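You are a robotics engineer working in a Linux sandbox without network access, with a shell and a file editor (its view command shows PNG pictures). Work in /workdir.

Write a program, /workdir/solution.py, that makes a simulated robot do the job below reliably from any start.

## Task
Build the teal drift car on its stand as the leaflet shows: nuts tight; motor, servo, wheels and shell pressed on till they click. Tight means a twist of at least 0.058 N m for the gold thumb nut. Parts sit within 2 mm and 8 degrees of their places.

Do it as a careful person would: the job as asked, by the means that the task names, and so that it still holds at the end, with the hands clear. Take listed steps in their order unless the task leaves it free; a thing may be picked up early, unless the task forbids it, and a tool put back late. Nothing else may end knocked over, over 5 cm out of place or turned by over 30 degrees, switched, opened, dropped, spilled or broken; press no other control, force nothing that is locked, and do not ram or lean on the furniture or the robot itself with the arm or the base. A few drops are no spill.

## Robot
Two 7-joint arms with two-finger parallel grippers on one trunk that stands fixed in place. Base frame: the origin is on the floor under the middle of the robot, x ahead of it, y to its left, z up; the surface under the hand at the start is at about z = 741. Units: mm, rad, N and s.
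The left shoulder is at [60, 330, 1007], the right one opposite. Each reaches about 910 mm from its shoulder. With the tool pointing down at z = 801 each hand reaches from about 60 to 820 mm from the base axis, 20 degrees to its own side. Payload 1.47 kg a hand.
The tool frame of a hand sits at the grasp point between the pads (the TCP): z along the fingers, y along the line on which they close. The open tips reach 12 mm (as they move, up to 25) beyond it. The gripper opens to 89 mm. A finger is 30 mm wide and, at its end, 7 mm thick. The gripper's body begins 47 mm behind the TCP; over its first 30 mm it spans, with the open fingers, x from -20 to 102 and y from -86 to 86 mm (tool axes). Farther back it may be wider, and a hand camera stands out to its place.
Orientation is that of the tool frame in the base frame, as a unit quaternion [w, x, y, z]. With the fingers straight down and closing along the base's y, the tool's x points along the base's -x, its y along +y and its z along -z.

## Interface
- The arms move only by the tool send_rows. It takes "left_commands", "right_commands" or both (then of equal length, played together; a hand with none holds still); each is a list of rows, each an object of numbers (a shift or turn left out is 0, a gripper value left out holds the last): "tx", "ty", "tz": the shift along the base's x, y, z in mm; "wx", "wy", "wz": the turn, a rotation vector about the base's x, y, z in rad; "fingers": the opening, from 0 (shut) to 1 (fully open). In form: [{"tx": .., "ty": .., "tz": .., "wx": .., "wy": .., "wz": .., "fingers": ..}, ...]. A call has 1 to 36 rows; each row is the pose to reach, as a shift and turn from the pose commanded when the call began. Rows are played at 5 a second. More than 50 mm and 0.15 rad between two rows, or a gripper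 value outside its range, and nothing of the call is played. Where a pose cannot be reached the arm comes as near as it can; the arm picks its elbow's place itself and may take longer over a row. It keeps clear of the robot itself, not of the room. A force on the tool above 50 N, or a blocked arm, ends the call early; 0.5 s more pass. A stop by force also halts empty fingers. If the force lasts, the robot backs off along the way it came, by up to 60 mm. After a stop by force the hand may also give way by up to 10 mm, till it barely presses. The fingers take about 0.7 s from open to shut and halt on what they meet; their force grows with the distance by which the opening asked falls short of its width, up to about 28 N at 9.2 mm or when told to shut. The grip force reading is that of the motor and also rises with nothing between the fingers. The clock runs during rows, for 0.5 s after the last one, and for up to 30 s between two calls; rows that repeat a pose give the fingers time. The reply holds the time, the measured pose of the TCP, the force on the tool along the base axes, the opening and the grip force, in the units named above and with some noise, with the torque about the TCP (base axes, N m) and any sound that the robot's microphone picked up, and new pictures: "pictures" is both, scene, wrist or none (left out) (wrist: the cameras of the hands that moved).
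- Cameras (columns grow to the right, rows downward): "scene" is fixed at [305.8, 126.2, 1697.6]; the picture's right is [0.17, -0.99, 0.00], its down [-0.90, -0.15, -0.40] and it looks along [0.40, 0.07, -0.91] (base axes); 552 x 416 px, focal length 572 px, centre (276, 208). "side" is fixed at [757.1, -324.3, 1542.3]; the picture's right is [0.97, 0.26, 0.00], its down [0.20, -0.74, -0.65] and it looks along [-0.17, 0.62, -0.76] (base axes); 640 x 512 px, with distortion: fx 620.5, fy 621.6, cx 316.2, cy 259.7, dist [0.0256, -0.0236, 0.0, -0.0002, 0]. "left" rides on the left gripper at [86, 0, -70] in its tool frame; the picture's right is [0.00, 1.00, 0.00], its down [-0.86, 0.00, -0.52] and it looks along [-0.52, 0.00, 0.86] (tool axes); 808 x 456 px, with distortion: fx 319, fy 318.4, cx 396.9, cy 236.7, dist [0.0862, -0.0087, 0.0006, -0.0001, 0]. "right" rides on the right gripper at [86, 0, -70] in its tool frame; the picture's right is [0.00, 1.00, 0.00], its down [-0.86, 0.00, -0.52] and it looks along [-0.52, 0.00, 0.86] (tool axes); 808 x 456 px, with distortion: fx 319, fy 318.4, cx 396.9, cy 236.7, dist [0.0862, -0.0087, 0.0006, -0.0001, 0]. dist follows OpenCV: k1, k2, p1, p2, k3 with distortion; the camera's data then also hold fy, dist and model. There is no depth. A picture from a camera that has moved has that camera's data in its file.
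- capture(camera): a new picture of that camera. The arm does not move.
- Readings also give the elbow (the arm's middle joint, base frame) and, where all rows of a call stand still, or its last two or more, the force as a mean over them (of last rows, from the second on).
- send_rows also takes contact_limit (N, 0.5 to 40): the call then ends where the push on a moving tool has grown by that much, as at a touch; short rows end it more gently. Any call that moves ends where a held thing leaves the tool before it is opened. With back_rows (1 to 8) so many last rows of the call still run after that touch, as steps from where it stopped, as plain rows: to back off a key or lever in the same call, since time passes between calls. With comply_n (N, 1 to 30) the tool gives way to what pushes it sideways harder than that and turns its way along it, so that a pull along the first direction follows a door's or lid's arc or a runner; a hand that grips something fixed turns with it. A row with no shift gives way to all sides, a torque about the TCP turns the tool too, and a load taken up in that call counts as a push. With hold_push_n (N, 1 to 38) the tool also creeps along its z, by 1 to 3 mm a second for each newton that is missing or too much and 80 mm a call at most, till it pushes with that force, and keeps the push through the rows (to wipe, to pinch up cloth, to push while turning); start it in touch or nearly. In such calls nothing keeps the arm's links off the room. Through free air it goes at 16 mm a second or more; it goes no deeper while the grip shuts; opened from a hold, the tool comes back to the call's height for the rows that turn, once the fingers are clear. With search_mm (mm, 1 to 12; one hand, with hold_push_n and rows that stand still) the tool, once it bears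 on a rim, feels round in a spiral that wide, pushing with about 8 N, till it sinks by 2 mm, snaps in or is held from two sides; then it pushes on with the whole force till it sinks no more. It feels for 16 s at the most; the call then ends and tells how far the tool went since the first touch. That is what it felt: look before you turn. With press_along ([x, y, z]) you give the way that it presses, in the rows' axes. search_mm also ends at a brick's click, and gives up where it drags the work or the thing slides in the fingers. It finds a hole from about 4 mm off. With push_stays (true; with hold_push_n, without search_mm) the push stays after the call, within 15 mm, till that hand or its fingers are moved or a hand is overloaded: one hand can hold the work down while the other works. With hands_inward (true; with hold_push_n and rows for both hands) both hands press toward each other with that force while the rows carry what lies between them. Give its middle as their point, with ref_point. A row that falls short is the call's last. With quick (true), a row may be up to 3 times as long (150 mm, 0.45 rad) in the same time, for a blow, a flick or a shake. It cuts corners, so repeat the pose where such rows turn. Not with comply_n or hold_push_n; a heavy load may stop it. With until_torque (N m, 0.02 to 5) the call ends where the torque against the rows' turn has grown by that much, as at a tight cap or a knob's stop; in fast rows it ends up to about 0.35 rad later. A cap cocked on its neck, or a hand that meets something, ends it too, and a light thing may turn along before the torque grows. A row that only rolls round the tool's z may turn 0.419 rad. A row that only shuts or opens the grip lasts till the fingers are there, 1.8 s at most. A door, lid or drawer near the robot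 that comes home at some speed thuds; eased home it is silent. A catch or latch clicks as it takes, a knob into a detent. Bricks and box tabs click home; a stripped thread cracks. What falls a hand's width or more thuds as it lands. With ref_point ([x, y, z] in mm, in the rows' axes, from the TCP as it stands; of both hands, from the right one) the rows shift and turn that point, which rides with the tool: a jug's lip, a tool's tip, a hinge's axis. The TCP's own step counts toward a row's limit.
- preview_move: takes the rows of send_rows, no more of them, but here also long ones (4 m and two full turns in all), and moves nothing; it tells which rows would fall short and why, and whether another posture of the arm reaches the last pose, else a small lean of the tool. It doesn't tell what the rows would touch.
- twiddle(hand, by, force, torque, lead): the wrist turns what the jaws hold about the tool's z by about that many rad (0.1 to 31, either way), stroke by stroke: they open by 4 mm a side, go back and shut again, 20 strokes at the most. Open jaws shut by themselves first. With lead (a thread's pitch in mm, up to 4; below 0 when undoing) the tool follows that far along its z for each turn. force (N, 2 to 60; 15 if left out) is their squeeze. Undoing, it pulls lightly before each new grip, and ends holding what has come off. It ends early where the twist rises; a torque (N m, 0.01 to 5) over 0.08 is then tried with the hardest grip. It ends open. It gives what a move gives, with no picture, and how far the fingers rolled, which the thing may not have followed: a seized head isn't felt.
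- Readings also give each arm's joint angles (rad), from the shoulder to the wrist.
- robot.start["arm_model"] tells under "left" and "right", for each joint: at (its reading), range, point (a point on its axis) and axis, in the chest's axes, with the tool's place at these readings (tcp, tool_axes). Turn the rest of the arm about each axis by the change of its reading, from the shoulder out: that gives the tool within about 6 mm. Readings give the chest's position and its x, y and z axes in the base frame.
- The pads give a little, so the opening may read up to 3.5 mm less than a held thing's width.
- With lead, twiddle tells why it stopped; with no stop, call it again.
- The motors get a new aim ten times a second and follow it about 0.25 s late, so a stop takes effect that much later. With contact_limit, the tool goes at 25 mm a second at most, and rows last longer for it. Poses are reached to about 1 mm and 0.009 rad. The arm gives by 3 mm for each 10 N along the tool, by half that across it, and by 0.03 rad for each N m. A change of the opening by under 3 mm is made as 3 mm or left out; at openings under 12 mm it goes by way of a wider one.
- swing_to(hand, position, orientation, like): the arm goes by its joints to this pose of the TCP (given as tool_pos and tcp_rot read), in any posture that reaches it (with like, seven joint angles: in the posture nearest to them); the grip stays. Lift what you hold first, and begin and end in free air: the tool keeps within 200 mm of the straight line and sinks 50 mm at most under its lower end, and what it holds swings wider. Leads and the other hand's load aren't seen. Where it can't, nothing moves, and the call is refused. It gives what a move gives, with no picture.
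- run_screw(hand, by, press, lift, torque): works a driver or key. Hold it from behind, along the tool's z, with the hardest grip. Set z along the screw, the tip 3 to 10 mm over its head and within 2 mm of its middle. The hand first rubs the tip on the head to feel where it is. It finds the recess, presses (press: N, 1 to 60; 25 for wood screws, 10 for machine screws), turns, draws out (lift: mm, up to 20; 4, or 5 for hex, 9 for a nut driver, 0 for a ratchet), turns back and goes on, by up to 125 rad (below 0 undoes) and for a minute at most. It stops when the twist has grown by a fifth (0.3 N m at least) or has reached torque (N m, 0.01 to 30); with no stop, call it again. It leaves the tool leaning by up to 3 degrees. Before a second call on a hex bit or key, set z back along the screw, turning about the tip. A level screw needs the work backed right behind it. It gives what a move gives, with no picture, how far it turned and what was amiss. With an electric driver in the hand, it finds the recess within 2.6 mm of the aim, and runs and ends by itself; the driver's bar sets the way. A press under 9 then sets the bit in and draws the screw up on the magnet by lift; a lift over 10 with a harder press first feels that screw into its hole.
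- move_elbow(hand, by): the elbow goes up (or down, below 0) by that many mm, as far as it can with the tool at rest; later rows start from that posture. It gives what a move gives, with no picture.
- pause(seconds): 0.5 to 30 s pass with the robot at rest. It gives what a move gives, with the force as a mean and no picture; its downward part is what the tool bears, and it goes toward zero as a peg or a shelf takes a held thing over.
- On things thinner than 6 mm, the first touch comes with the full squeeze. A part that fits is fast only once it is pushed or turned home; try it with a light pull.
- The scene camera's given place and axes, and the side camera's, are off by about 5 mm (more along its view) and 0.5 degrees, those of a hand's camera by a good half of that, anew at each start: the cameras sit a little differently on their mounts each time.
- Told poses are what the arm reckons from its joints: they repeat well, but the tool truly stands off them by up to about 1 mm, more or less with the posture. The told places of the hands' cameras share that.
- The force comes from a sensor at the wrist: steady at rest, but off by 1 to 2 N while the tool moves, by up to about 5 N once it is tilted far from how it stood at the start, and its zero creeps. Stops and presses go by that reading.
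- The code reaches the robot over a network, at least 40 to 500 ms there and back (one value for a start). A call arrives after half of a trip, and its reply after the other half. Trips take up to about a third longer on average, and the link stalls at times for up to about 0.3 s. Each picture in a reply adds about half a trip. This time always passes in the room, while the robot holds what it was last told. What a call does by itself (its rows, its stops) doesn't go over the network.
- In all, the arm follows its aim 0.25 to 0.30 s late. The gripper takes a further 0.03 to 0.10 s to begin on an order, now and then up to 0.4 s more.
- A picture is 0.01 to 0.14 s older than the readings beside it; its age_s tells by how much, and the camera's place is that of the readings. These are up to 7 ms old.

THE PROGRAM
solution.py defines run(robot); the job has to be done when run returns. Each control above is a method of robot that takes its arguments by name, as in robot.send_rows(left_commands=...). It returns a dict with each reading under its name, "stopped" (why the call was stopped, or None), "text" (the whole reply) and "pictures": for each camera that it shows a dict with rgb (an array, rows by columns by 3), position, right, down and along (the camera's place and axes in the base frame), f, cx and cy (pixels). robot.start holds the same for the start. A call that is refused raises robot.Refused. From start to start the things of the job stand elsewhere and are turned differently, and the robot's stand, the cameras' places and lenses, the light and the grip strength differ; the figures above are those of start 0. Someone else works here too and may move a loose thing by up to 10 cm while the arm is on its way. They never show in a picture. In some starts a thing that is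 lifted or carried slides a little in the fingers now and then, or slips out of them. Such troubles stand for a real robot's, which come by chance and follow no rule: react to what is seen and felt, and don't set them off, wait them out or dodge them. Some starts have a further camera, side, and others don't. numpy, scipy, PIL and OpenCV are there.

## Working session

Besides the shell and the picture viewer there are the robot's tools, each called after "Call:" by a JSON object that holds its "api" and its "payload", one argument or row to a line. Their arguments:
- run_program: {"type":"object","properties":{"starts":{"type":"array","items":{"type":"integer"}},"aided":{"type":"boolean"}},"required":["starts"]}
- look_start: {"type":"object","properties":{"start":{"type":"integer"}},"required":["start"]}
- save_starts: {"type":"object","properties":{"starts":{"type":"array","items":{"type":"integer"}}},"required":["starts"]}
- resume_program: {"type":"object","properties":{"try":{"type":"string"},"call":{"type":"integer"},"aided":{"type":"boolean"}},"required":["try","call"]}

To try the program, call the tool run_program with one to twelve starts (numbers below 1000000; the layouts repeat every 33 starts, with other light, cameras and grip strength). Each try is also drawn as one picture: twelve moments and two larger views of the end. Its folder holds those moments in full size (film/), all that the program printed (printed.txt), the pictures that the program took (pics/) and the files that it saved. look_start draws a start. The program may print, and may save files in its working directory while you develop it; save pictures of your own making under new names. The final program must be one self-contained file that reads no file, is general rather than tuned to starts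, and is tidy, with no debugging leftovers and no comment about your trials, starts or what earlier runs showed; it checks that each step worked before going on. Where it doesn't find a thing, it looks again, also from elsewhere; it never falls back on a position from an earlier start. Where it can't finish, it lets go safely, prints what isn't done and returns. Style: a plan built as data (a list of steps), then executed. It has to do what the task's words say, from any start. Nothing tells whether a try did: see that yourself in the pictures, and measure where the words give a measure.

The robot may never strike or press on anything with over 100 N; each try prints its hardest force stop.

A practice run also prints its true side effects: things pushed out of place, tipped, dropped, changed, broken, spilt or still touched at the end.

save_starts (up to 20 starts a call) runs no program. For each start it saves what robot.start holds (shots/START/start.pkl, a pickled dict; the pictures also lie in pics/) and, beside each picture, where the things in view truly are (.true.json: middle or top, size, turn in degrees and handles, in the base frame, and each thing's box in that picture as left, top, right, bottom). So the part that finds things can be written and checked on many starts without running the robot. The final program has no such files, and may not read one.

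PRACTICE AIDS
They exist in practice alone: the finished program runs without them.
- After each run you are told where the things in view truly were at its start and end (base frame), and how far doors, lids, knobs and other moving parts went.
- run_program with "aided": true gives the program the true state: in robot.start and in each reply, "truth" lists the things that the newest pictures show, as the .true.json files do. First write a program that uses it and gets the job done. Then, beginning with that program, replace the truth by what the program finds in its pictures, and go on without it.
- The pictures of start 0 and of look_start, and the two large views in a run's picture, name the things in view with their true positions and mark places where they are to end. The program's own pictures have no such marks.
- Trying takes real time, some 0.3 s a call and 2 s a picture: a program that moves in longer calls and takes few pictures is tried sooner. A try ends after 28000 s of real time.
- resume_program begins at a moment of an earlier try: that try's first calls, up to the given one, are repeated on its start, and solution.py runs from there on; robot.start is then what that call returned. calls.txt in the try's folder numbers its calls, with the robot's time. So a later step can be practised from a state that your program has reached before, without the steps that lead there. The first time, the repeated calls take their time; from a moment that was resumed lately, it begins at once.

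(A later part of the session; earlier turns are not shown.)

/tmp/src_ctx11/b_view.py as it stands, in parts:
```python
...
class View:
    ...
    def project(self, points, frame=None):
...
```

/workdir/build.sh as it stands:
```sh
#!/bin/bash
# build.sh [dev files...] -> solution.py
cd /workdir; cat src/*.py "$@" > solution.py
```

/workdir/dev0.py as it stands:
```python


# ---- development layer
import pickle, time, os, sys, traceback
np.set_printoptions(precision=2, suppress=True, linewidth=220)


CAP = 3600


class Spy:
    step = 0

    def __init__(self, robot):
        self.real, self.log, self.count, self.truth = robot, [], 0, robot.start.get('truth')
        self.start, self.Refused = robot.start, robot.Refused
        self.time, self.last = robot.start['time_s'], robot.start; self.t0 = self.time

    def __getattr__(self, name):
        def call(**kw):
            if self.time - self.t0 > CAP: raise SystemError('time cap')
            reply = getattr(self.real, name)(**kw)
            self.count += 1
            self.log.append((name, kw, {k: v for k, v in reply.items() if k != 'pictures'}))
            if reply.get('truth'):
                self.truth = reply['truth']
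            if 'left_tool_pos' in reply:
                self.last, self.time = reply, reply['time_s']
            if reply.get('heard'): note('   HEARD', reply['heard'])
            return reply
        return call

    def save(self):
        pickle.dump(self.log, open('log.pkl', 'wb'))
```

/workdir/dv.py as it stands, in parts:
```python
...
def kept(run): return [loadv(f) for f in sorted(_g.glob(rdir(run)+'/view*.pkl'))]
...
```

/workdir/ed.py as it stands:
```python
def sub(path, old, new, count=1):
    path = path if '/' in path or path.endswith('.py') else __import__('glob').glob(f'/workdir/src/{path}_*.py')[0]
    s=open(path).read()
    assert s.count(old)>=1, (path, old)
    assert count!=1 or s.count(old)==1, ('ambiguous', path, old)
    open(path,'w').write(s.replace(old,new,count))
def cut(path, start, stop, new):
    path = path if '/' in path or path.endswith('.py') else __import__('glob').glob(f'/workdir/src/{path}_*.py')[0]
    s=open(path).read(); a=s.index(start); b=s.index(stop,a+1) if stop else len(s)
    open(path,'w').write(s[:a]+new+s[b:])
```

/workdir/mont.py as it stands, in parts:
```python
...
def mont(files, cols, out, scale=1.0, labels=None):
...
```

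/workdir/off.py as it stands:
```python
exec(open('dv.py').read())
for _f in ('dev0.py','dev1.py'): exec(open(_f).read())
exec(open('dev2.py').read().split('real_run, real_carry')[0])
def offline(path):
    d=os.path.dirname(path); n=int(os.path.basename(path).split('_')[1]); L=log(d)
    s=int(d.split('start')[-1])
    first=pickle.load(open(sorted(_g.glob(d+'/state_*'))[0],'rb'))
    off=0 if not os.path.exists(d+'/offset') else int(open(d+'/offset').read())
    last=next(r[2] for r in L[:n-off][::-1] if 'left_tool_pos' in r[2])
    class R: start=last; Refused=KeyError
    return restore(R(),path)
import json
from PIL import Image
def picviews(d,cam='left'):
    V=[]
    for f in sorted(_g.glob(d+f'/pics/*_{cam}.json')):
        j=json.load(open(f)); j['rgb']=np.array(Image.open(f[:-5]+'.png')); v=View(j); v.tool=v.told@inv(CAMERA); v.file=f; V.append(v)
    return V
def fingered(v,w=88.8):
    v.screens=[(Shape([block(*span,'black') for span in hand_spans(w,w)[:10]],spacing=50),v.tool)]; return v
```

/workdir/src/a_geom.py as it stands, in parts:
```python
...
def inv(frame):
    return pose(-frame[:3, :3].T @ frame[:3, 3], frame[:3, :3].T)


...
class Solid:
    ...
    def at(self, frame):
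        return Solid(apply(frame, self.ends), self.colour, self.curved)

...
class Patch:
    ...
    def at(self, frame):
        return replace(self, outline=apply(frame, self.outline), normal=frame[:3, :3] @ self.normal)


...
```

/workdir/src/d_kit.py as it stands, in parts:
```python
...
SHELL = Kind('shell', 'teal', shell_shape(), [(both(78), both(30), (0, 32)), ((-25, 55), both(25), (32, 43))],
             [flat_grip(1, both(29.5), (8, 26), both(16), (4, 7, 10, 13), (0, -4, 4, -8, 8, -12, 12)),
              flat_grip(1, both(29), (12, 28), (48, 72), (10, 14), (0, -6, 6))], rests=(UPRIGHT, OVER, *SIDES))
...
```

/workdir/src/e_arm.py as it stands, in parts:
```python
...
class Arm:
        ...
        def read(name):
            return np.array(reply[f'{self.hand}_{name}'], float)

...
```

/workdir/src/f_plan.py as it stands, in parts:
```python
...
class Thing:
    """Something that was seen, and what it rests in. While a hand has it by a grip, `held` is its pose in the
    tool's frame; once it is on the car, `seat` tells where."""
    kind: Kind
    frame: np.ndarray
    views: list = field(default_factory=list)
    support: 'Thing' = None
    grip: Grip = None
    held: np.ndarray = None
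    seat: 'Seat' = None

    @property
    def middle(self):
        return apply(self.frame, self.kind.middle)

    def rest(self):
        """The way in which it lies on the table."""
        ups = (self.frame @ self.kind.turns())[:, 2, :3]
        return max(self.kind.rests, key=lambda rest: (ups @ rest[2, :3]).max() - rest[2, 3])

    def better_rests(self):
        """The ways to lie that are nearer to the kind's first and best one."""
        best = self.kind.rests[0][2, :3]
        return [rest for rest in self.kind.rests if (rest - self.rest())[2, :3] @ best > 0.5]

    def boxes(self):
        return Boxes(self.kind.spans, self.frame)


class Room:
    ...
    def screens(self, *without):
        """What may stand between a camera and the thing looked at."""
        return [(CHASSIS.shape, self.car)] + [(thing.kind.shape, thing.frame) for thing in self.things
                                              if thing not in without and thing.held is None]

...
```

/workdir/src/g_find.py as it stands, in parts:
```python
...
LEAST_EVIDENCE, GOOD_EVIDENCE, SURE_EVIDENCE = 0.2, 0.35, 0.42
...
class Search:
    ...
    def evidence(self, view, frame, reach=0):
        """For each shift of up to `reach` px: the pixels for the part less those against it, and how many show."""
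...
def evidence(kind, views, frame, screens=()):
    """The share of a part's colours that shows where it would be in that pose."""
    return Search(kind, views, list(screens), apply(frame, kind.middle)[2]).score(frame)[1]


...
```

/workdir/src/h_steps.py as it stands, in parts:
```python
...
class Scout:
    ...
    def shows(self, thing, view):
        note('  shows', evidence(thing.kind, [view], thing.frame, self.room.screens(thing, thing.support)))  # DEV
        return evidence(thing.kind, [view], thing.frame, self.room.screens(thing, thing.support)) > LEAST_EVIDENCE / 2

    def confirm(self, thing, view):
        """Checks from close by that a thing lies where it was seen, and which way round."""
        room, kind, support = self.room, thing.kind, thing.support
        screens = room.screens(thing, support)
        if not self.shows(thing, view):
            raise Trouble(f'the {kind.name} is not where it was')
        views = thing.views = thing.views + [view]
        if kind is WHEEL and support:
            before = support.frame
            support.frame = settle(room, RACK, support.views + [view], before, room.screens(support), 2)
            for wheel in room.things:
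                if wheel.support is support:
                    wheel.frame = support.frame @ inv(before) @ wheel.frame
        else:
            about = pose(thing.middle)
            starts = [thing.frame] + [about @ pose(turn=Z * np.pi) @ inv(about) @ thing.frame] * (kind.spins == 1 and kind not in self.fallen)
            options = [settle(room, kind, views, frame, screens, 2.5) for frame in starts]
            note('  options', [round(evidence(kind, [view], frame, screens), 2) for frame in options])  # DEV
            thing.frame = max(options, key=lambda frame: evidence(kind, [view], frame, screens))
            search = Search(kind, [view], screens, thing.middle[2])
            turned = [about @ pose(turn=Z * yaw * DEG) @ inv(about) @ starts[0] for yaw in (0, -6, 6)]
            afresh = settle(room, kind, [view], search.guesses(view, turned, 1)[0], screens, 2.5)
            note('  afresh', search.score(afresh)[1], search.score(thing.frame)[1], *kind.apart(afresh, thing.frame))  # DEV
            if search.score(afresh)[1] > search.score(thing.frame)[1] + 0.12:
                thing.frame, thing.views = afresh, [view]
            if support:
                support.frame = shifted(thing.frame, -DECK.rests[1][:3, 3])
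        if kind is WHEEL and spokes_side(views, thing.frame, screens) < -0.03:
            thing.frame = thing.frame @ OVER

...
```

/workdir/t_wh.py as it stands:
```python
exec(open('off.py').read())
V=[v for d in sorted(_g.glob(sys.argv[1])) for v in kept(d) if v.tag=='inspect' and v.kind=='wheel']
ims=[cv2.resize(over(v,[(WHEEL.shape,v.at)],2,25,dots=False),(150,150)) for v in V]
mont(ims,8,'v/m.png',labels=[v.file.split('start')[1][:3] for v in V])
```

View /workdir/v/m.png

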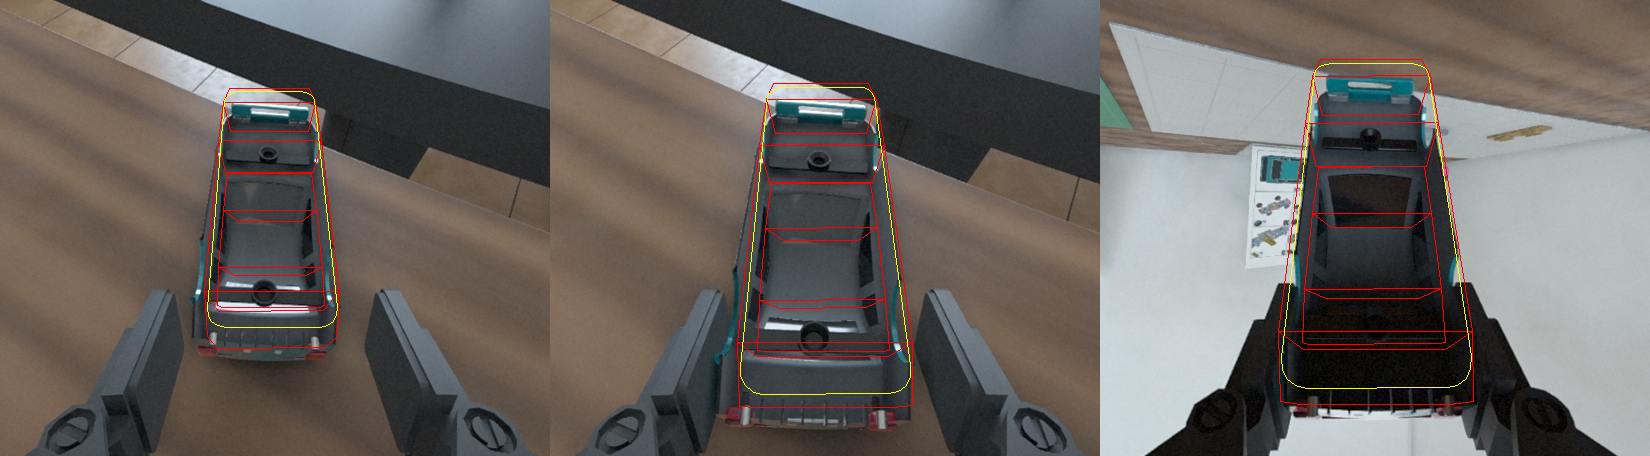

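```bash
cd /workdir && python - <<'EOF'
from ed import *
sub('f', '''    def rest(self):
        """The way in which it lies on the table."""''', '''    @property
    def hollow_up(self):
        """Whether it is a shell on its roof, which shows no paint from above."""
        return self.kind is SHELL and self.frame[2, 2] < -0.7

    def rest(self):
        """The way in which it lies on the table."""''')
sub('h', '''        return evidence(thing.kind, [view], thing.frame, self.room.screens(thing, thing.support)) > LEAST_EVIDENCE / 2
''', '''        screens = self.room.screens(thing, thing.support)
        return thing.hollow_up or evidence(thing.kind, [view], thing.frame, screens) > LEAST_EVIDENCE / 2
''')
sub('h', '''                    wheel.frame = support.frame @ inv(before) @ wheel.frame
        else:
''', '''                    wheel.frame = support.frame @ inv(before) @ wheel.frame
        elif not thing.hollow_up:
''')
EOF
cat sim.py | head -60; (python sim.py 6 13 14 > /tmp/s1.txt 2>&1 &) ; python sim.py 21 25 29 > /tmp/s2.txt 2>&1; sleep 20; cut -c1-250 /tmp/s1.txt /tmp/s2.txt
```

```text
exec(open('off.py').read())
def setup(s):
    class R: start=pickle.load(open(f'/workdir/shots/{s%100}/start.pkl','rb'))
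    job=Builder(R); job.room=true_room(s%100)
    if s>=100:
        d=np.r_[[(705,125),(655,225),(705,175)][s//100-1]-job.room.car[:2,3],0]
        job.room.car=shifted(job.room.car,d)
        for t in job.room.things: t.frame=shifted(t.frame,d)
    return job
def describe(take):
    g=take.grasp; grip=take.grip; loc=(grip.face.mean(0)-g[:3,3])@g[:3,:3]
    til=lambda T:np.degrees(np.arccos(min(1,-T[2,2])))
    return f"{take.arm.hand[0]}{take.cost:.1f}(ax{grip.axis} o{-loc[0]:.0f} d{tip_depth(grip.width)-loc[2]:.1f} t{til(take.path[0]):.0f})"
def play(job,steps=PLAN,verbose=False):
    room=job.room; out=[]
    def take(st):
        job.got=st
        if st.cost>4.3 or verbose: out.append('take '+describe(st))
        return True
    def relocate(t,l):
        k=t.thing.kind; r=max(k.rests,key=lambda r:r[2,:3]@l.frame[2,:3]); p=apply(l.frame,k.middle); fall=apply(l.frame,k.shape.corners)[:,2].min()-room.surface(p)
        lean=np.degrees(np.arccos(min(1,r[2,:3]@l.frame[2,:3])))
        if k is WHEEL and lean>5 and abs(l.frame[2,2])>.4: r=UPRIGHT if l.frame[2,2]>0 else OVER
        out.append(f'{t.thing.middle[:2].round()} reloc {describe(t)} -> {l.frame[:2,3].round()} {l.cost:.1f}'+(f' up{r[2,:3].round()} lean {lean:.0f} fall {fall:.0f} t{np.degrees(np.arccos(-l.path[0][2,2])):.0f}' if l.settles else ''))
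        p[2]=room.surface(p); t.thing.frame=laid(k,r,p,0.3) if l.settles else l.frame; t.thing.support=None
    job.take,job.relocate,job.shove=take,relocate,lambda st: out.append('SHOVE')
    for step in steps:
        seat=step.seat; n=len(out); t0=time.time()
        try: job.fetch(seat); th=job.got.thing
        except Trouble as e:
            th=next((t for t in room.things if t.kind is seat.kind and not t.seat),None); out.append(f'**FAIL {e} {th and th.middle.round()}')
        if len(out)>n: out.insert(n,'| '+seat.kind.name[:5]); out.append(f'{time.time()-t0:.0f}s')
        if th:
            th.frame=room.car@seat.frame; th.seat=seat
            if step.after is Builder.press_home:
                o=press_stances(job.left,room,th,step.point)
                if not o or o[0].cost>2.5: out.append(f'| PRESS {seat.kind.name} '+(f'{o[0].cost:.1f} tilt {np.degrees(np.arccos(min(1,-o[0].path[0][2,2]))):.0f}' if o else '**FAIL'))
            if step.after is Builder.screw_down:
                o=screw_stances(job.left,room,th,seat)
                if not o or o[0][2]-o[0][1]<1 or o[0][0].cost>2: out.append('| SCREW '+(f'{o[0][0].cost:.1f} {o[0][1]:.1f} {o[0][2]:.1f}' if o else '**FAIL'))
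    return ' '.join(out)
if __name__=='__main__':
  for s in map(int,sys.argv[1:]):
    t0=time.time(); job=setup(s); print('start',s,job.room.car[:2,3],play(job),f'[{time.time()-t0:.0f}s]',flush=True)
start 6 [655. 125.] | batte [672.  47.] reloc l1.7(ax1 o-0 d2.0 t0) -> [565. -90.] 2.2 1s | shell [ 785. -140.] reloc r3.2(ax1 o-0 d7.0 t11) -> [ 430. -135.] 5.1 3s [21s]
start 13 [655. 125.] | shell [ 710. -125.] reloc r1.5(ax1 o-0 d13.0 t0) -> [ 550. -105.] 1.9 3s [21s]
start 14 [655. 125.] | servo [800.  99.] reloc l2.5(ax0 o-10 d2.0 t20) -> [580. -75.] 3.9 2s | shell [ 756. -134.] reloc r2.2(ax1 o-0 d10.0 t4) -> [ 430. -135.] 4.1 2s [20s]
start 21 [655. 125.] | motor [794. 398.] reloc l3.0(ax1 o0 d0.0 t10) -> [ 550. -105.] 4.7 2s | batte [589. 413.] reloc l3.1(ax1 o-0 d0.0 t10) -> [ 535. -105.] 4.7 2s | bumpe [809. 178.] reloc l2.9(ax1 o-0 d0.0 t10) -> [ 535. -105.] 4.3 3s [23s]
start 25 [706. 225.] | PRESS motor 3.2 tilt 8 | servo [625. 232.] reloc l2.9(ax0 o10 d0.0 t10) -> [565. 160.] 3.6 3s | speed [682. 163.] reloc l2.7(ax0 o5 d0.0 t10) -> [565. 160.] 3.4 3s | batte [763. 296.] reloc l1.7(ax1 o-0 d2.0 t0) -> [565. 145.] 
start 29 [655. 125.] | servo [816. 159.] reloc l2.7(ax0 o-5 d1.0 t20) -> [520.  60.] 4.2 2s | shell [ 783. -163.] reloc r2.0(ax1 o0 d10.0 t10) -> [ 430. -135.] 3.9 3s [22s]
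```

```bash
cd /workdir && ./build.sh dev0.py dev1.py dev2.py && python -c "import solution" && rm -rf /tmp/src_ctx12 && cp -r src /tmp/src_ctx12; df -h /workdir | tail -1
```

```text
/dev/vda        252G   12G   70G  15% /
```

Call:
{"api": "run_program", "payload": {
  "starts": [198,200,204,205,207,212,199,201]
}}

```text
start 198: the program ran to its end; ended at 1140 s after 568 calls; force stops 0; side effects: none; picture: runs/040_start198/film.png
truly, at the start (base frame, mm): green speed controller middle [696.0, 243.0, 747.0], turned 74.0 degrees; yellow battery middle [754.0, 169.0, 747.0], turned -38.0 degrees; pink foam bumper middle [814.0, 257.0, 747.0], turned 127.0 degrees; red top deck middle [730.0, 80.0, 754.0], turned -54.0 degrees; orange kit motor middle [662.0, 352.0, 750.0], turned -43.0 degrees; blue steering servo middle [581.0, 421.0, 749.0], turned 67.0 degrees; gold thumb nut middle [692.0, 302.0, 748.0], turned 158.0 degrees; gold thumb nut middle [501.0, -35.0, 748.0], turned 90.0 degrees; white-spoked kit wheel middle [534.0, 281.0, 758.0], turned 11.0 degrees; white-spoked kit wheel middle [577.0, 289.0, 758.0], turned 11.0 degrees; white-spoked kit wheel middle [632.0, -10.0, 758.0], turned -179.0 degrees; white-spoked kit wheel middle [676.0, -10.0, 758.0], turned -179.0 degrees; teal body shell middle [566.0, 89.0, 764.0], turned -121.0 degrees; wheel rack middle [555.0, 285.0, 746.0], turned -79.0 degrees; wheel rack middle [653.0, -10.0, 746.0], turned -89.0 degrees; kit chassis middle [656.0, 175.0, 810.0], turned -90.0 degrees
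truly, at the end (base frame, mm): green speed controller middle [669.0, 175.0, 804.0], turned -89.0 degrees; yellow battery middle [650.0, 175.0, 804.0], turned 90.0 degrees; pink foam bumper middle [588.0, 175.0, 804.0], turned 91.0 degrees; red top deck middle [659.0, 175.0, 812.0], turned 90.0 degrees; orange kit motor middle [718.0, 173.0, 807.0], turned -90.0 degrees; blue steering servo middle [623.0, 175.0, 806.0], turned -90.0 degrees; gold thumb nut middle [683.0, 175.0, 819.0], turned -12.0 degrees; gold thumb nut middle [636.0, 175.0, 819.0], turned -135.0 degrees; white-spoked kit wheel middle [700.0, 149.0, 806.0], turned -180.0 degrees; white-spoked kit wheel middle [609.0, 149.0, 806.0], turned 0.0 degrees; white-spoked kit wheel middle [609.0, 201.0, 806.0], turned -180.0 degrees; white-spoked kit wheel middle [700.0, 201.0, 806.0], turned -180.0 degrees; teal body shell middle [654.0, 175.0, 823.0], turned -90.0 degrees; wheel rack middle [556.0, 285.0, 746.0], turned -79.0 degrees; blue gantry beam middle [552.0, -525.0, 755.0], turned -90.0 degrees; kit chassis middle [655.0, 175.0, 810.0], turned -90.0 degrees

start 200: the program ran to its end; ended at 1146 s after 516 calls; force stops 0; side effects: none; picture: runs/040_start200/film.png
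truly, at the start (base frame, mm): green speed controller middle [432.0, 151.0, 745.0], turned -16.0 degrees; yellow battery middle [513.0, 243.0, 747.0], turned -62.0 degrees; pink foam bumper middle [765.0, 465.0, 747.0], turned -36.0 degrees; red top deck middle [680.0, 72.0, 754.0], turned -120.0 degrees; orange kit motor middle [550.0, 140.0, 750.0], turned -116.0 degrees; blue steering servo middle [664.0, 284.0, 749.0], turned 61.0 degrees; gold thumb nut middle [759.0, 369.0, 748.0], turned 22.0 degrees; gold thumb nut middle [448.0, -12.0, 746.0], turned 179.0 degrees; white-spoked kit wheel middle [563.0, 344.0, 758.0], turned -12.0 degrees; white-spoked kit wheel middle [606.0, 335.0, 758.0], turned -12.0 degrees; white-spoked kit wheel middle [590.0, 13.0, 758.0], turned -176.0 degrees; white-spoked kit wheel middle [634.0, 15.0, 758.0], turned -176.0 degrees; teal body shell middle [779.0, 236.0, 764.0], turned 178.0 degrees; wheel rack middle [611.0, 14.0, 746.0], turned -86.0 degrees; red start lamp middle [608.0, -260.0, 755.0], turned -84.0 degrees; green start lamp middle [540.0, -290.0, 755.0], turned -81.0 degrees
truly, at the end (base frame, mm): green speed controller middle [669.0, 176.0, 804.0], turned 90.0 degrees; yellow battery middle [650.0, 176.0, 804.0], turned 91.0 degrees; pink foam bumper middle [588.0, 175.0, 804.0], turned 90.0 degrees; red top deck middle [660.0, 175.0, 812.0], turned 90.0 degrees; orange kit motor middle [718.0, 173.0, 807.0], turned -89.0 degrees; blue steering servo middle [624.0, 175.0, 806.0], turned -90.0 degrees; gold thumb nut middle [637.0, 175.0, 819.0], turned -161.0 degrees; gold thumb nut middle [683.0, 175.0, 819.0], turned -168.0 degrees; white-spoked kit wheel middle [610.0, 201.0, 806.0], turned 0.0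 degrees; white-spoked kit wheel middle [701.0, 202.0, 806.0], turned -180.0 degrees; white-spoked kit wheel middle [610.0, 149.0, 806.0], turned 0.0 degrees; white-spoked kit wheel middle [701.0, 149.0, 806.0], turned 0.0 degrees; teal body shell middle [654.0, 175.0, 823.0], turned -89.0 degrees; wheel rack middle [585.0, 340.0, 746.0], turned -102.0 degrees; blue gantry beam middle [552.0, -525.0, 755.0], turned -90.0 degrees; kit chassis middle [656.0, 175.0, 810.0], turned -90.0 degrees

start 204: the program ran to its end; ended at 1093 s after 553 calls; force stops 0; side effects: none; picture: runs/040_start204/film.png
truly, at the start (base frame, mm): green speed controller middle [513.0, 239.0, 747.0], turned 13.0 degrees; yellow battery middle [672.0, 47.0, 747.0], turned 92.0 degrees; pink foam bumper middle [587.0, 309.0, 747.0], turned 99.0 degrees; red top deck middle [717.0, -13.0, 754.0], turned -90.0 degrees; orange kit motor middle [604.0, -78.0, 750.0], turned -156.0 degrees; blue steering servo middle [705.0, 212.0, 749.0], turned -123.0 degrees; gold thumb nut middle [805.0, 231.0, 748.0], turned -51.0 degrees; gold thumb nut middle [511.0, 59.0, 748.0], turned -12.0 degrees; white-spoked kit wheel middle [603.0, 240.0, 758.0], turned -26.0 degrees; white-spoked kit wheel middle [642.0, 221.0, 758.0], turned -26.0 degrees; white-spoked kit wheel middle [548.0, 17.0, 758.0], turned 176.0 degrees; white-spoked kit wheel middle [592.0, 14.0, 758.0], turned 176.0 degrees; teal body shell middle [785.0, -140.0, 764.0], turned -14.0 degrees; kit chassis middle [655.0, 125.0, 810.0], turned -90.0 degrees
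truly, at the end (base frame, mm): green speed controller middle [668.0, 126.0, 804.0], turned -89.0 degrees; yellow battery middle [650.0, 125.0, 804.0], turned -89.0 degrees; pink foam bumper middle [588.0, 124.0, 804.0], turned 90.0 degrees; red top deck middle [660.0, 126.0, 812.0], turned -89.0 degrees; orange kit motor middle [718.0, 124.0, 807.0], turned -89.0 degrees; blue steering servo middle [623.0, 125.0, 806.0], turned -89.0 degrees; gold thumb nut middle [683.0, 126.0, 819.0], turned -70.0 degrees; gold thumb nut middle [636.0, 125.0, 819.0], turned -161.0 degrees; white-spoked kit wheel middle [700.0, 152.0, 806.0], turned -179.0 degrees; white-spoked kit wheel middle [609.0, 151.0, 806.0], turned 1.0 degrees; white-spoked kit wheel middle [610.0, 98.0, 806.0], turned -179.0 degrees; white-spoked kit wheel middle [701.0, 100.0, 806.0], turned -179.0 degrees; teal body shell middle [654.0, 125.0, 823.0], turned -90.0 degrees; wheel rack middle [624.0, 230.0, 746.0], turned -116.0 degrees; kit chassis middle [655.0, 125.0, 810.0], turned -89.0 degrees; green start lamp middle [540.0, -340.0, 755.0], turned -81.0 degrees

start 205: the program ran to its end; ended at 1239 s after 512 calls; force stops 0; side effects: none; picture: runs/040_start205/film.png
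truly, at the start (base frame, mm): green speed controller middle [707.0, 221.0, 747.0], turned 103.0 degrees; yellow battery middle [545.0, 136.0, 747.0], turned 45.0 degrees; pink foam bumper middle [570.0, 402.0, 747.0], turned 81.0 degrees; red top deck middle [744.0, 43.0, 754.0], turned -111.0 degrees; orange kit motor middle [634.0, 239.0, 750.0], turned -113.0 degrees; blue steering servo middle [668.0, 372.0, 749.0], turned 93.0 degrees; gold thumb nut middle [711.0, 365.0, 748.0], turned -169.0 degrees; gold thumb nut middle [461.0, 46.0, 746.0], turned 47.0 degrees; white-spoked kit wheel middle [627.0, 317.0, 758.0], turned -23.0 degrees; white-spoked kit wheel middle [668.0, 300.0, 758.0], turned -23.0 degrees; white-spoked kit wheel middle [624.0, 21.0, 758.0], turned -171.0 degrees; white-spoked kit wheel middle [667.0, 28.0, 758.0], turned -171.0 degrees; teal body shell middle [544.0, -121.0, 764.0], turned 131.0 degrees; wheel rack middle [647.0, 309.0, 746.0], turned -113.0 degrees; kit chassis middle [655.0, 125.0, 810.0], turned -90.0 degrees; green start lamp middle [540.0, -340.0, 755.0], turned -81.0 degrees
truly, at the end (base frame, mm): green speed controller middle [668.0, 125.0, 804.0], turned 90.0 degrees; yellow battery middle [650.0, 125.0, 804.0], turned -90.0 degrees; pink foam bumper middle [588.0, 125.0, 804.0], turned -90.0 degrees; red top deck middle [659.0, 125.0, 812.0], turned -89.0 degrees; orange kit motor middle [718.0, 123.0, 807.0], turned -90.0 degrees; blue steering servo middle [623.0, 125.0, 806.0], turned -90.0 degrees; gold thumb nut middle [683.0, 125.0, 819.0], turned -15.0 degrees; gold thumb nut middle [636.0, 125.0, 819.0], turned 96.0 degrees; white-spoked kit wheel middle [700.0, 152.0, 806.0], turned 0.0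 degrees; white-spoked kit wheel middle [609.0, 151.0, 806.0], turned 0.0 degrees; white-spoked kit wheel middle [701.0, 99.0, 806.0], turned 0.0 degrees; white-spoked kit wheel middle [610.0, 99.0, 806.0], turned -180.0 degrees; teal body shell middle [654.0, 125.0, 823.0], turned -90.0 degrees; wheel rack middle [647.0, 309.0, 746.0], turned -113.0 degrees; kit chassis middle [655.0, 125.0, 810.0], turned -90.0 degrees; green start lamp middle [540.0, -340.0, 755.0], turned -81.0 degrees

start 207: the program ran to its end; ended at 1100 s after 523 calls; force stops 0; side effects: none; picture: runs/040_start207/film.png
truly, at the start (base frame, mm): green speed controller middle [702.0, 273.0, 747.0], turned 139.0 degrees; yellow battery middle [499.0, 123.0, 747.0], turned -172.0 degrees; pink foam bumper middle [636.0, 335.0, 747.0], turned -65.0 degrees; red top deck middle [761.0, -12.0, 754.0], turned -64.0 degrees; orange kit motor middle [627.0, 402.0, 750.0], turned -14.0 degrees; blue steering servo middle [564.0, 247.0, 749.0], turned -1.0 degrees; gold thumb nut middle [465.0, 87.0, 746.0], turned 121.0 degrees; gold thumb nut middle [772.0, 61.0, 748.0], turned 174.0 degrees; white-spoked kit wheel middle [626.0, 185.0, 758.0], turned 4.0 degrees; white-spoked kit wheel middle [670.0, 187.0, 758.0], turned 4.0 degrees; white-spoked kit wheel middle [547.0, 29.0, 758.0], turned -171.0 degrees; white-spoked kit wheel middle [590.0, 36.0, 758.0], turned -171.0 degrees; teal body shell middle [669.0, -159.0, 764.0], turned -155.0 degrees; kit chassis middle [655.0, 125.0, 810.0], turned -90.0 degrees; wheel rack middle [647.0, 186.0, 746.0], turned -86.0 degrees; wheel rack middle [568.0, 32.0, 746.0], turned -81.0 degrees
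truly, at the end (base frame, mm): green speed controller middle [669.0, 125.0, 804.0], turned -90.0 degrees; yellow battery middle [650.0, 125.0, 804.0], turned 90.0 degrees; pink foam bumper middle [588.0, 125.0, 804.0], turned -90.0 degrees; red top deck middle [660.0, 125.0, 812.0], turned -90.0 degrees; orange kit motor middle [718.0, 123.0, 807.0], turned -90.0 degrees; blue steering servo middle [624.0, 125.0, 806.0], turned -89.0 degrees; gold thumb nut middle [637.0, 125.0, 819.0], turned 55.0 degrees; gold thumb nut middle [683.0, 125.0, 819.0], turned 164.0 degrees; white-spoked kit wheel middle [610.0, 151.0, 806.0], turned 0.0 degrees; white-spoked kit wheel middle [701.0, 151.0, 806.0], turned 180.0 degrees; white-spoked kit wheel middle [610.0, 99.0, 806.0], turned 0.0 degrees; white-spoked kit wheel middle [701.0, 99.0, 806.0], turned 0.0 degrees; teal body shell middle [654.0, 125.0, 823.0], turned -90.0 degrees; blue gantry beam middle [552.0, -575.0, 755.0], turned -90.0 degrees; kit chassis middle [656.0, 125.0, 810.0], turned -90.0 degrees; wheel rack middle [649.0, 186.0, 746.0], turned -86.0 degrees
set the speed controller in: the speed controller is not where it was

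start 212: the program ran to its end; ended at 1081 s after 549 calls; force stops 0; side effects: none; picture: runs/040_start212/film.png
truly, at the start (base frame, mm): green speed controller middle [713.0, 78.0, 747.0], turned 17.0 degrees; yellow battery middle [669.0, -9.0, 747.0], turned -107.0 degrees; pink foam bumper middle [491.0, 303.0, 747.0], turned -118.0 degrees; red top deck middle [774.0, 22.0, 754.0], turned -99.0 degrees; orange kit motor middle [725.0, 340.0, 750.0], turned 5.0 degrees; blue steering servo middle [800.0, 99.0, 749.0], turned 104.0 degrees; gold thumb nut middle [777.0, 217.0, 748.0], turned 124.0 degrees; gold thumb nut middle [677.0, -98.0, 748.0], turned -75.0 degrees; white-spoked kit wheel middle [575.0, 261.0, 758.0], turned -17.0 degrees; white-spoked kit wheel middle [617.0, 248.0, 758.0], turned -17.0 degrees; white-spoked kit wheel middle [537.0, 26.0, 758.0], turned -169.0 degrees; white-spoked kit wheel middle [580.0, 34.0, 758.0], turned -169.0 degrees; teal body shell middle [756.0, -134.0, 764.0], turned 19.0 degrees; kit chassis middle [655.0, 125.0, 810.0], turned -90.0 degrees; wheel rack middle [596.0, 255.0, 746.0], turned -107.0 degrees; wheel rack middle [558.0, 30.0, 746.0], turned -79.0 degrees
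truly, at the end (base frame, mm): green speed controller middle [668.0, 125.0, 804.0], turned 90.0 degrees; yellow battery middle [649.0, 126.0, 804.0], turned -90.0 degrees; pink foam bumper middle [587.0, 126.0, 804.0], turned -90.0 degrees; red top deck middle [660.0, 126.0, 812.0], turned -91.0 degrees; orange kit motor middle [718.0, 123.0, 807.0], turned -90.0 degrees; blue steering servo middle [623.0, 126.0, 806.0], turned -90.0 degrees; gold thumb nut middle [636.0, 126.0, 819.0], turned -49.0 degrees; gold thumb nut middle [683.0, 126.0, 819.0], turned -58.0 degrees; white-spoked kit wheel middle [609.0, 152.0, 806.0], turned 0.0 degrees; white-spoked kit wheel middle [700.0, 152.0, 806.0], turned 0.0 degrees; white-spoked kit wheel middle [700.0, 99.0, 806.0], turned 180.0 degrees; white-spoked kit wheel middle [609.0, 99.0, 806.0], turned 180.0 degrees; teal body shell middle [654.0, 126.0, 823.0], turned -90.0 degrees; wheel rack middle [596.0, 255.0, 746.0], turned -107.0 degrees; blue gantry beam middle [552.0, -575.0, 755.0], turned -90.0 degrees; kit chassis middle [655.0, 126.0, 810.0], turned -90.0 degrees

start 199: the program ran to its end; ended at 1337 s after 555 calls; force stops 0; side effects: none; picture: runs/040_start199/film.png
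truly, at the start (base frame, mm): green speed controller middle [426.0, 123.0, 745.0], turned -82.0 degrees; yellow battery middle [564.0, 231.0, 747.0], turned -132.0 degrees; pink foam bumper middle [585.0, 174.0, 747.0], turned 162.0 degrees; red top deck middle [768.0, 29.0, 754.0], turned -56.0 degrees; orange kit motor middle [662.0, 54.0, 750.0], turned 17.0 degrees; blue steering servo middle [679.0, 333.0, 749.0], turned -33.0 degrees; gold thumb nut middle [800.0, 168.0, 748.0], turned 114.0 degrees; gold thumb nut middle [619.0, 62.0, 748.0], turned -23.0 degrees; white-spoked kit wheel middle [660.0, 208.0, 758.0], turned -25.0 degrees; white-spoked kit wheel middle [700.0, 190.0, 758.0], turned -25.0 degrees; white-spoked kit wheel middle [612.0, 9.0, 758.0], turned 175.0 degrees; white-spoked kit wheel middle [656.0, 5.0, 758.0], turned 175.0 degrees; teal body shell middle [641.0, -109.0, 764.0], turned 50.0 degrees; green start lamp middle [540.0, -340.0, 755.0], turned -81.0 degrees; kit chassis middle [655.0, 125.0, 810.0], turned -90.0 degrees; wheel rack middle [633.0, 7.0, 746.0], turned -95.0 degrees
truly, at the end (base frame, mm): green speed controller middle [668.0, 126.0, 804.0], turned 90.0 degrees; yellow battery middle [650.0, 126.0, 804.0], turned 90.0 degrees; pink foam bumper middle [588.0, 125.0, 804.0], turned 90.0 degrees; red top deck middle [660.0, 125.0, 812.0], turned -90.0 degrees; orange kit motor middle [718.0, 124.0, 807.0], turned -90.0 degrees; blue steering servo middle [623.0, 125.0, 806.0], turned -89.0 degrees; gold thumb nut middle [683.0, 126.0, 819.0], turned 118.0 degrees; gold thumb nut middle [636.0, 125.0, 819.0], turned -98.0 degrees; white-spoked kit wheel middle [700.0, 152.0, 806.0], turned -180.0 degrees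; white-spoked kit wheel middle [609.0, 151.0, 806.0], turned -180.0 degrees; white-spoked kit wheel middle [610.0, 99.0, 806.0], turned -180.0 degrees; white-spoked kit wheel middle [701.0, 100.0, 806.0], turned 0.0 degrees; teal body shell middle [654.0, 125.0, 823.0], turned -90.0 degrees; blue gantry beam middle [552.0, -575.0, 755.0], turned -90.0 degrees; kit chassis middle [655.0, 125.0, 810.0], turned -90.0 degrees; wheel rack middle [680.0, 199.0, 746.0], turned -115.0 degrees
press the servo in: the servo is not where it was

start 201: the program ran to its end; ended at 1122 s after 542 calls; force stops 0; side effects: none; picture: runs/040_start201/film.png
truly, at the start (base frame, mm): green speed controller middle [790.0, 350.0, 747.0], turned 44.0 degrees; yellow battery middle [731.0, 230.0, 747.0], turned 30.0 degrees; pink foam bumper middle [684.0, 363.0, 747.0], turned 2.0 degrees; red top deck middle [763.0, 13.0, 754.0], turned -80.0 degrees; orange kit motor middle [777.0, 306.0, 750.0], turned 10.0 degrees; blue steering servo middle [709.0, 298.0, 749.0], turned -173.0 degrees; gold thumb nut middle [761.0, 158.0, 748.0], turned 22.0 degrees; gold thumb nut middle [794.0, 112.0, 748.0], turned -16.0 degrees; white-spoked kit wheel middle [536.0, 274.0, 758.0], turned 14.0 degrees; white-spoked kit wheel middle [579.0, 285.0, 758.0], turned 14.0 degrees; white-spoked kit wheel middle [587.0, 73.0, 758.0], turned 147.0 degrees; white-spoked kit wheel middle [623.0, 48.0, 758.0], turned 147.0 degrees; teal body shell middle [601.0, -61.0, 764.0], turned 70.0 degrees; wheel rack middle [557.0, 279.0, 746.0], turned -76.0 degrees; kit chassis middle [656.0, 125.0, 810.0], turned -90.0 degrees
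truly, at the end (base frame, mm): green speed controller middle [669.0, 125.0, 804.0], turned -89.0 degrees; yellow battery middle [650.0, 124.0, 804.0], turned 91.0 degrees; pink foam bumper middle [589.0, 125.0, 804.0], turned -90.0 degrees; red top deck middle [661.0, 125.0, 812.0], turned -89.0 degrees; orange kit motor middle [718.0, 122.0, 807.0], turned -90.0 degrees; blue steering servo middle [624.0, 125.0, 806.0], turned -90.0 degrees; gold thumb nut middle [637.0, 125.0, 819.0], turned -176.0 degrees; gold thumb nut middle [683.0, 125.0, 819.0], turned -14.0 degrees; white-spoked kit wheel middle [610.0, 98.0, 806.0], turned -180.0 degrees; white-spoked kit wheel middle [701.0, 98.0, 806.0], turned -180.0 degrees; white-spoked kit wheel middle [701.0, 151.0, 806.0], turned 0.0 degrees; white-spoked kit wheel middle [610.0, 151.0, 806.0], turned 0.0 degrees; teal body shell middle [654.0, 125.0, 823.0], turned -90.0 degrees; wheel rack middle [559.0, 280.0, 746.0], turned -76.0 degrees; kit chassis middle [656.0, 125.0, 810.0], turned -90.0 degrees; wheel rack middle [606.0, 60.0, 746.0], turned -123.0 degrees
set the battery in: the battery is not where it was
```

```bash
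cd /workdir; for d in runs/040_*; do echo "$d snaps $(grep -c 'HEARD.*snap' $d/notes.txt) other: $(grep HEARD $d/notes.txt | grep -v snap | sed 's/.*HEARD//' | tr '\n' ';') troubles: $(grep -c TROUBLE $d/notes.txt) $(grep END $d/notes.txt)"; done; python t_wh.py 'runs/040_*' | tail -3
```

```text
runs/040_start198 snaps 7 other:  troubles: 0 [568 1140s] END cpu 52.27 wall 1151.43 MB 298
runs/040_start199 snaps 7 other:  troubles: 1 [555 1337s] END cpu 83.35 wall 1269.78 MB 304
runs/040_start200 snaps 7 other:  troubles: 0 [516 1146s] END cpu 49.84 wall 1128.13 MB 303
runs/040_start201 snaps 7 other:  troubles: 1 [542 1122s] END cpu 61.42 wall 1169.77 MB 297
runs/040_start204 snaps 7 other:  troubles: 0 [553 1093s] END cpu 55.19 wall 1117.48 MB 380
runs/040_start205 snaps 7 other:  troubles: 0 [512 1239s] END cpu 49.82 wall 1182.45 MB 294
runs/040_start207 snaps 7 other:  troubles: 1 [523 1100s] END cpu 61.32 wall 1105.75 MB 297
runs/040_start212 snaps 7 other:  troubles: 0 [549 1081s] END cpu 58.96 wall 1118.42 MB 376
```

View /workdir/v/m.png

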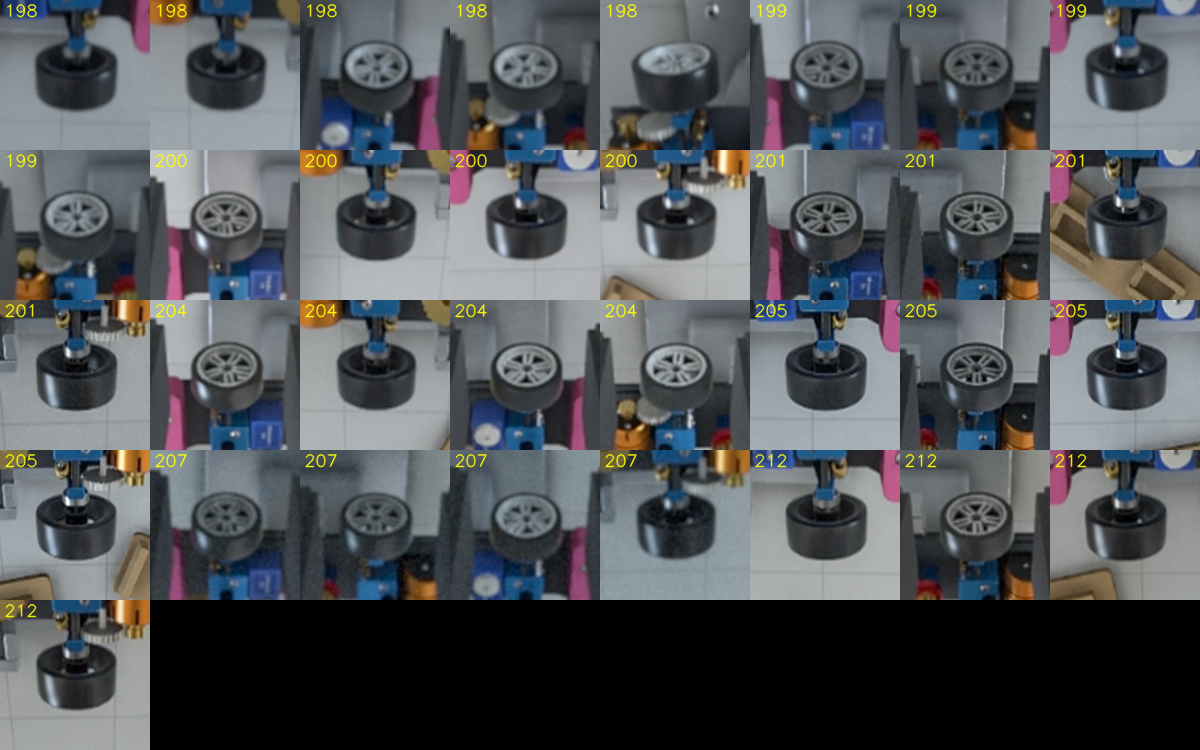

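```bash
cd /workdir && grep -l Traceback runs/*/notes.txt runs/*/printed.txt 2>/dev/null | head -20; grep -h -E "^[A-Za-z.]*(Error|error)" runs/*/notes.txt | sort | uniq -c; ls v | head -50; python - <<'EOF'
exec(open('off.py').read())
ims=[]
for d in ('runs/040_start200','runs/040_start204'):
    K=kept('/workdir/'+d)
    for kind in ('speed controller','battery','bumper','top deck'):
        V=[v for v in K if v.tag=='inspect' and kind in v.kind]
        if V:
            v=V[-1]; c=v.project(v.at[:3,3]).astype(int)
            im=gam(v.rgb[max(c[1]-80,0):c[1]+80,max(c[0]-100,0):c[0]+100,::-1],0.7)
            ims.append(cv2.resize(im,None,fx=2,fy=2,interpolation=cv2.INTER_CUBIC))
mont(ims,4,'v/m.png')
EOF
```

```text
runs/020_start2/notes.txt
runs/020_start7/notes.txt
runs/020_start9/notes.txt
runs/024_start16/notes.txt
runs/024_start18/notes.txt
runs/024_start2/notes.txt
runs/024_start22/notes.txt
runs/024_start27/notes.txt
runs/024_start30/notes.txt
runs/024_start31/notes.txt
runs/024_start7/notes.txt
runs/026_start38/notes.txt
runs/005_start9/printed.txt
runs/012_start10/printed.txt
runs/013_start43/printed.txt
runs/017_start1/printed.txt
runs/017_start11/printed.txt
runs/020_start2/printed.txt
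runs/020_start7/printed.txt
runs/020_start9/printed.txt
      8 AttributeError: Can't get local object 'Spy.__getattr__.<locals>.call'
      2 SystemError: time cap
      1 TypeError: can't multiply sequence by non-int of type 'numpy.bool'
a.txt
b.txt
m.png
m2.png
p1.txt
p2.txt
```

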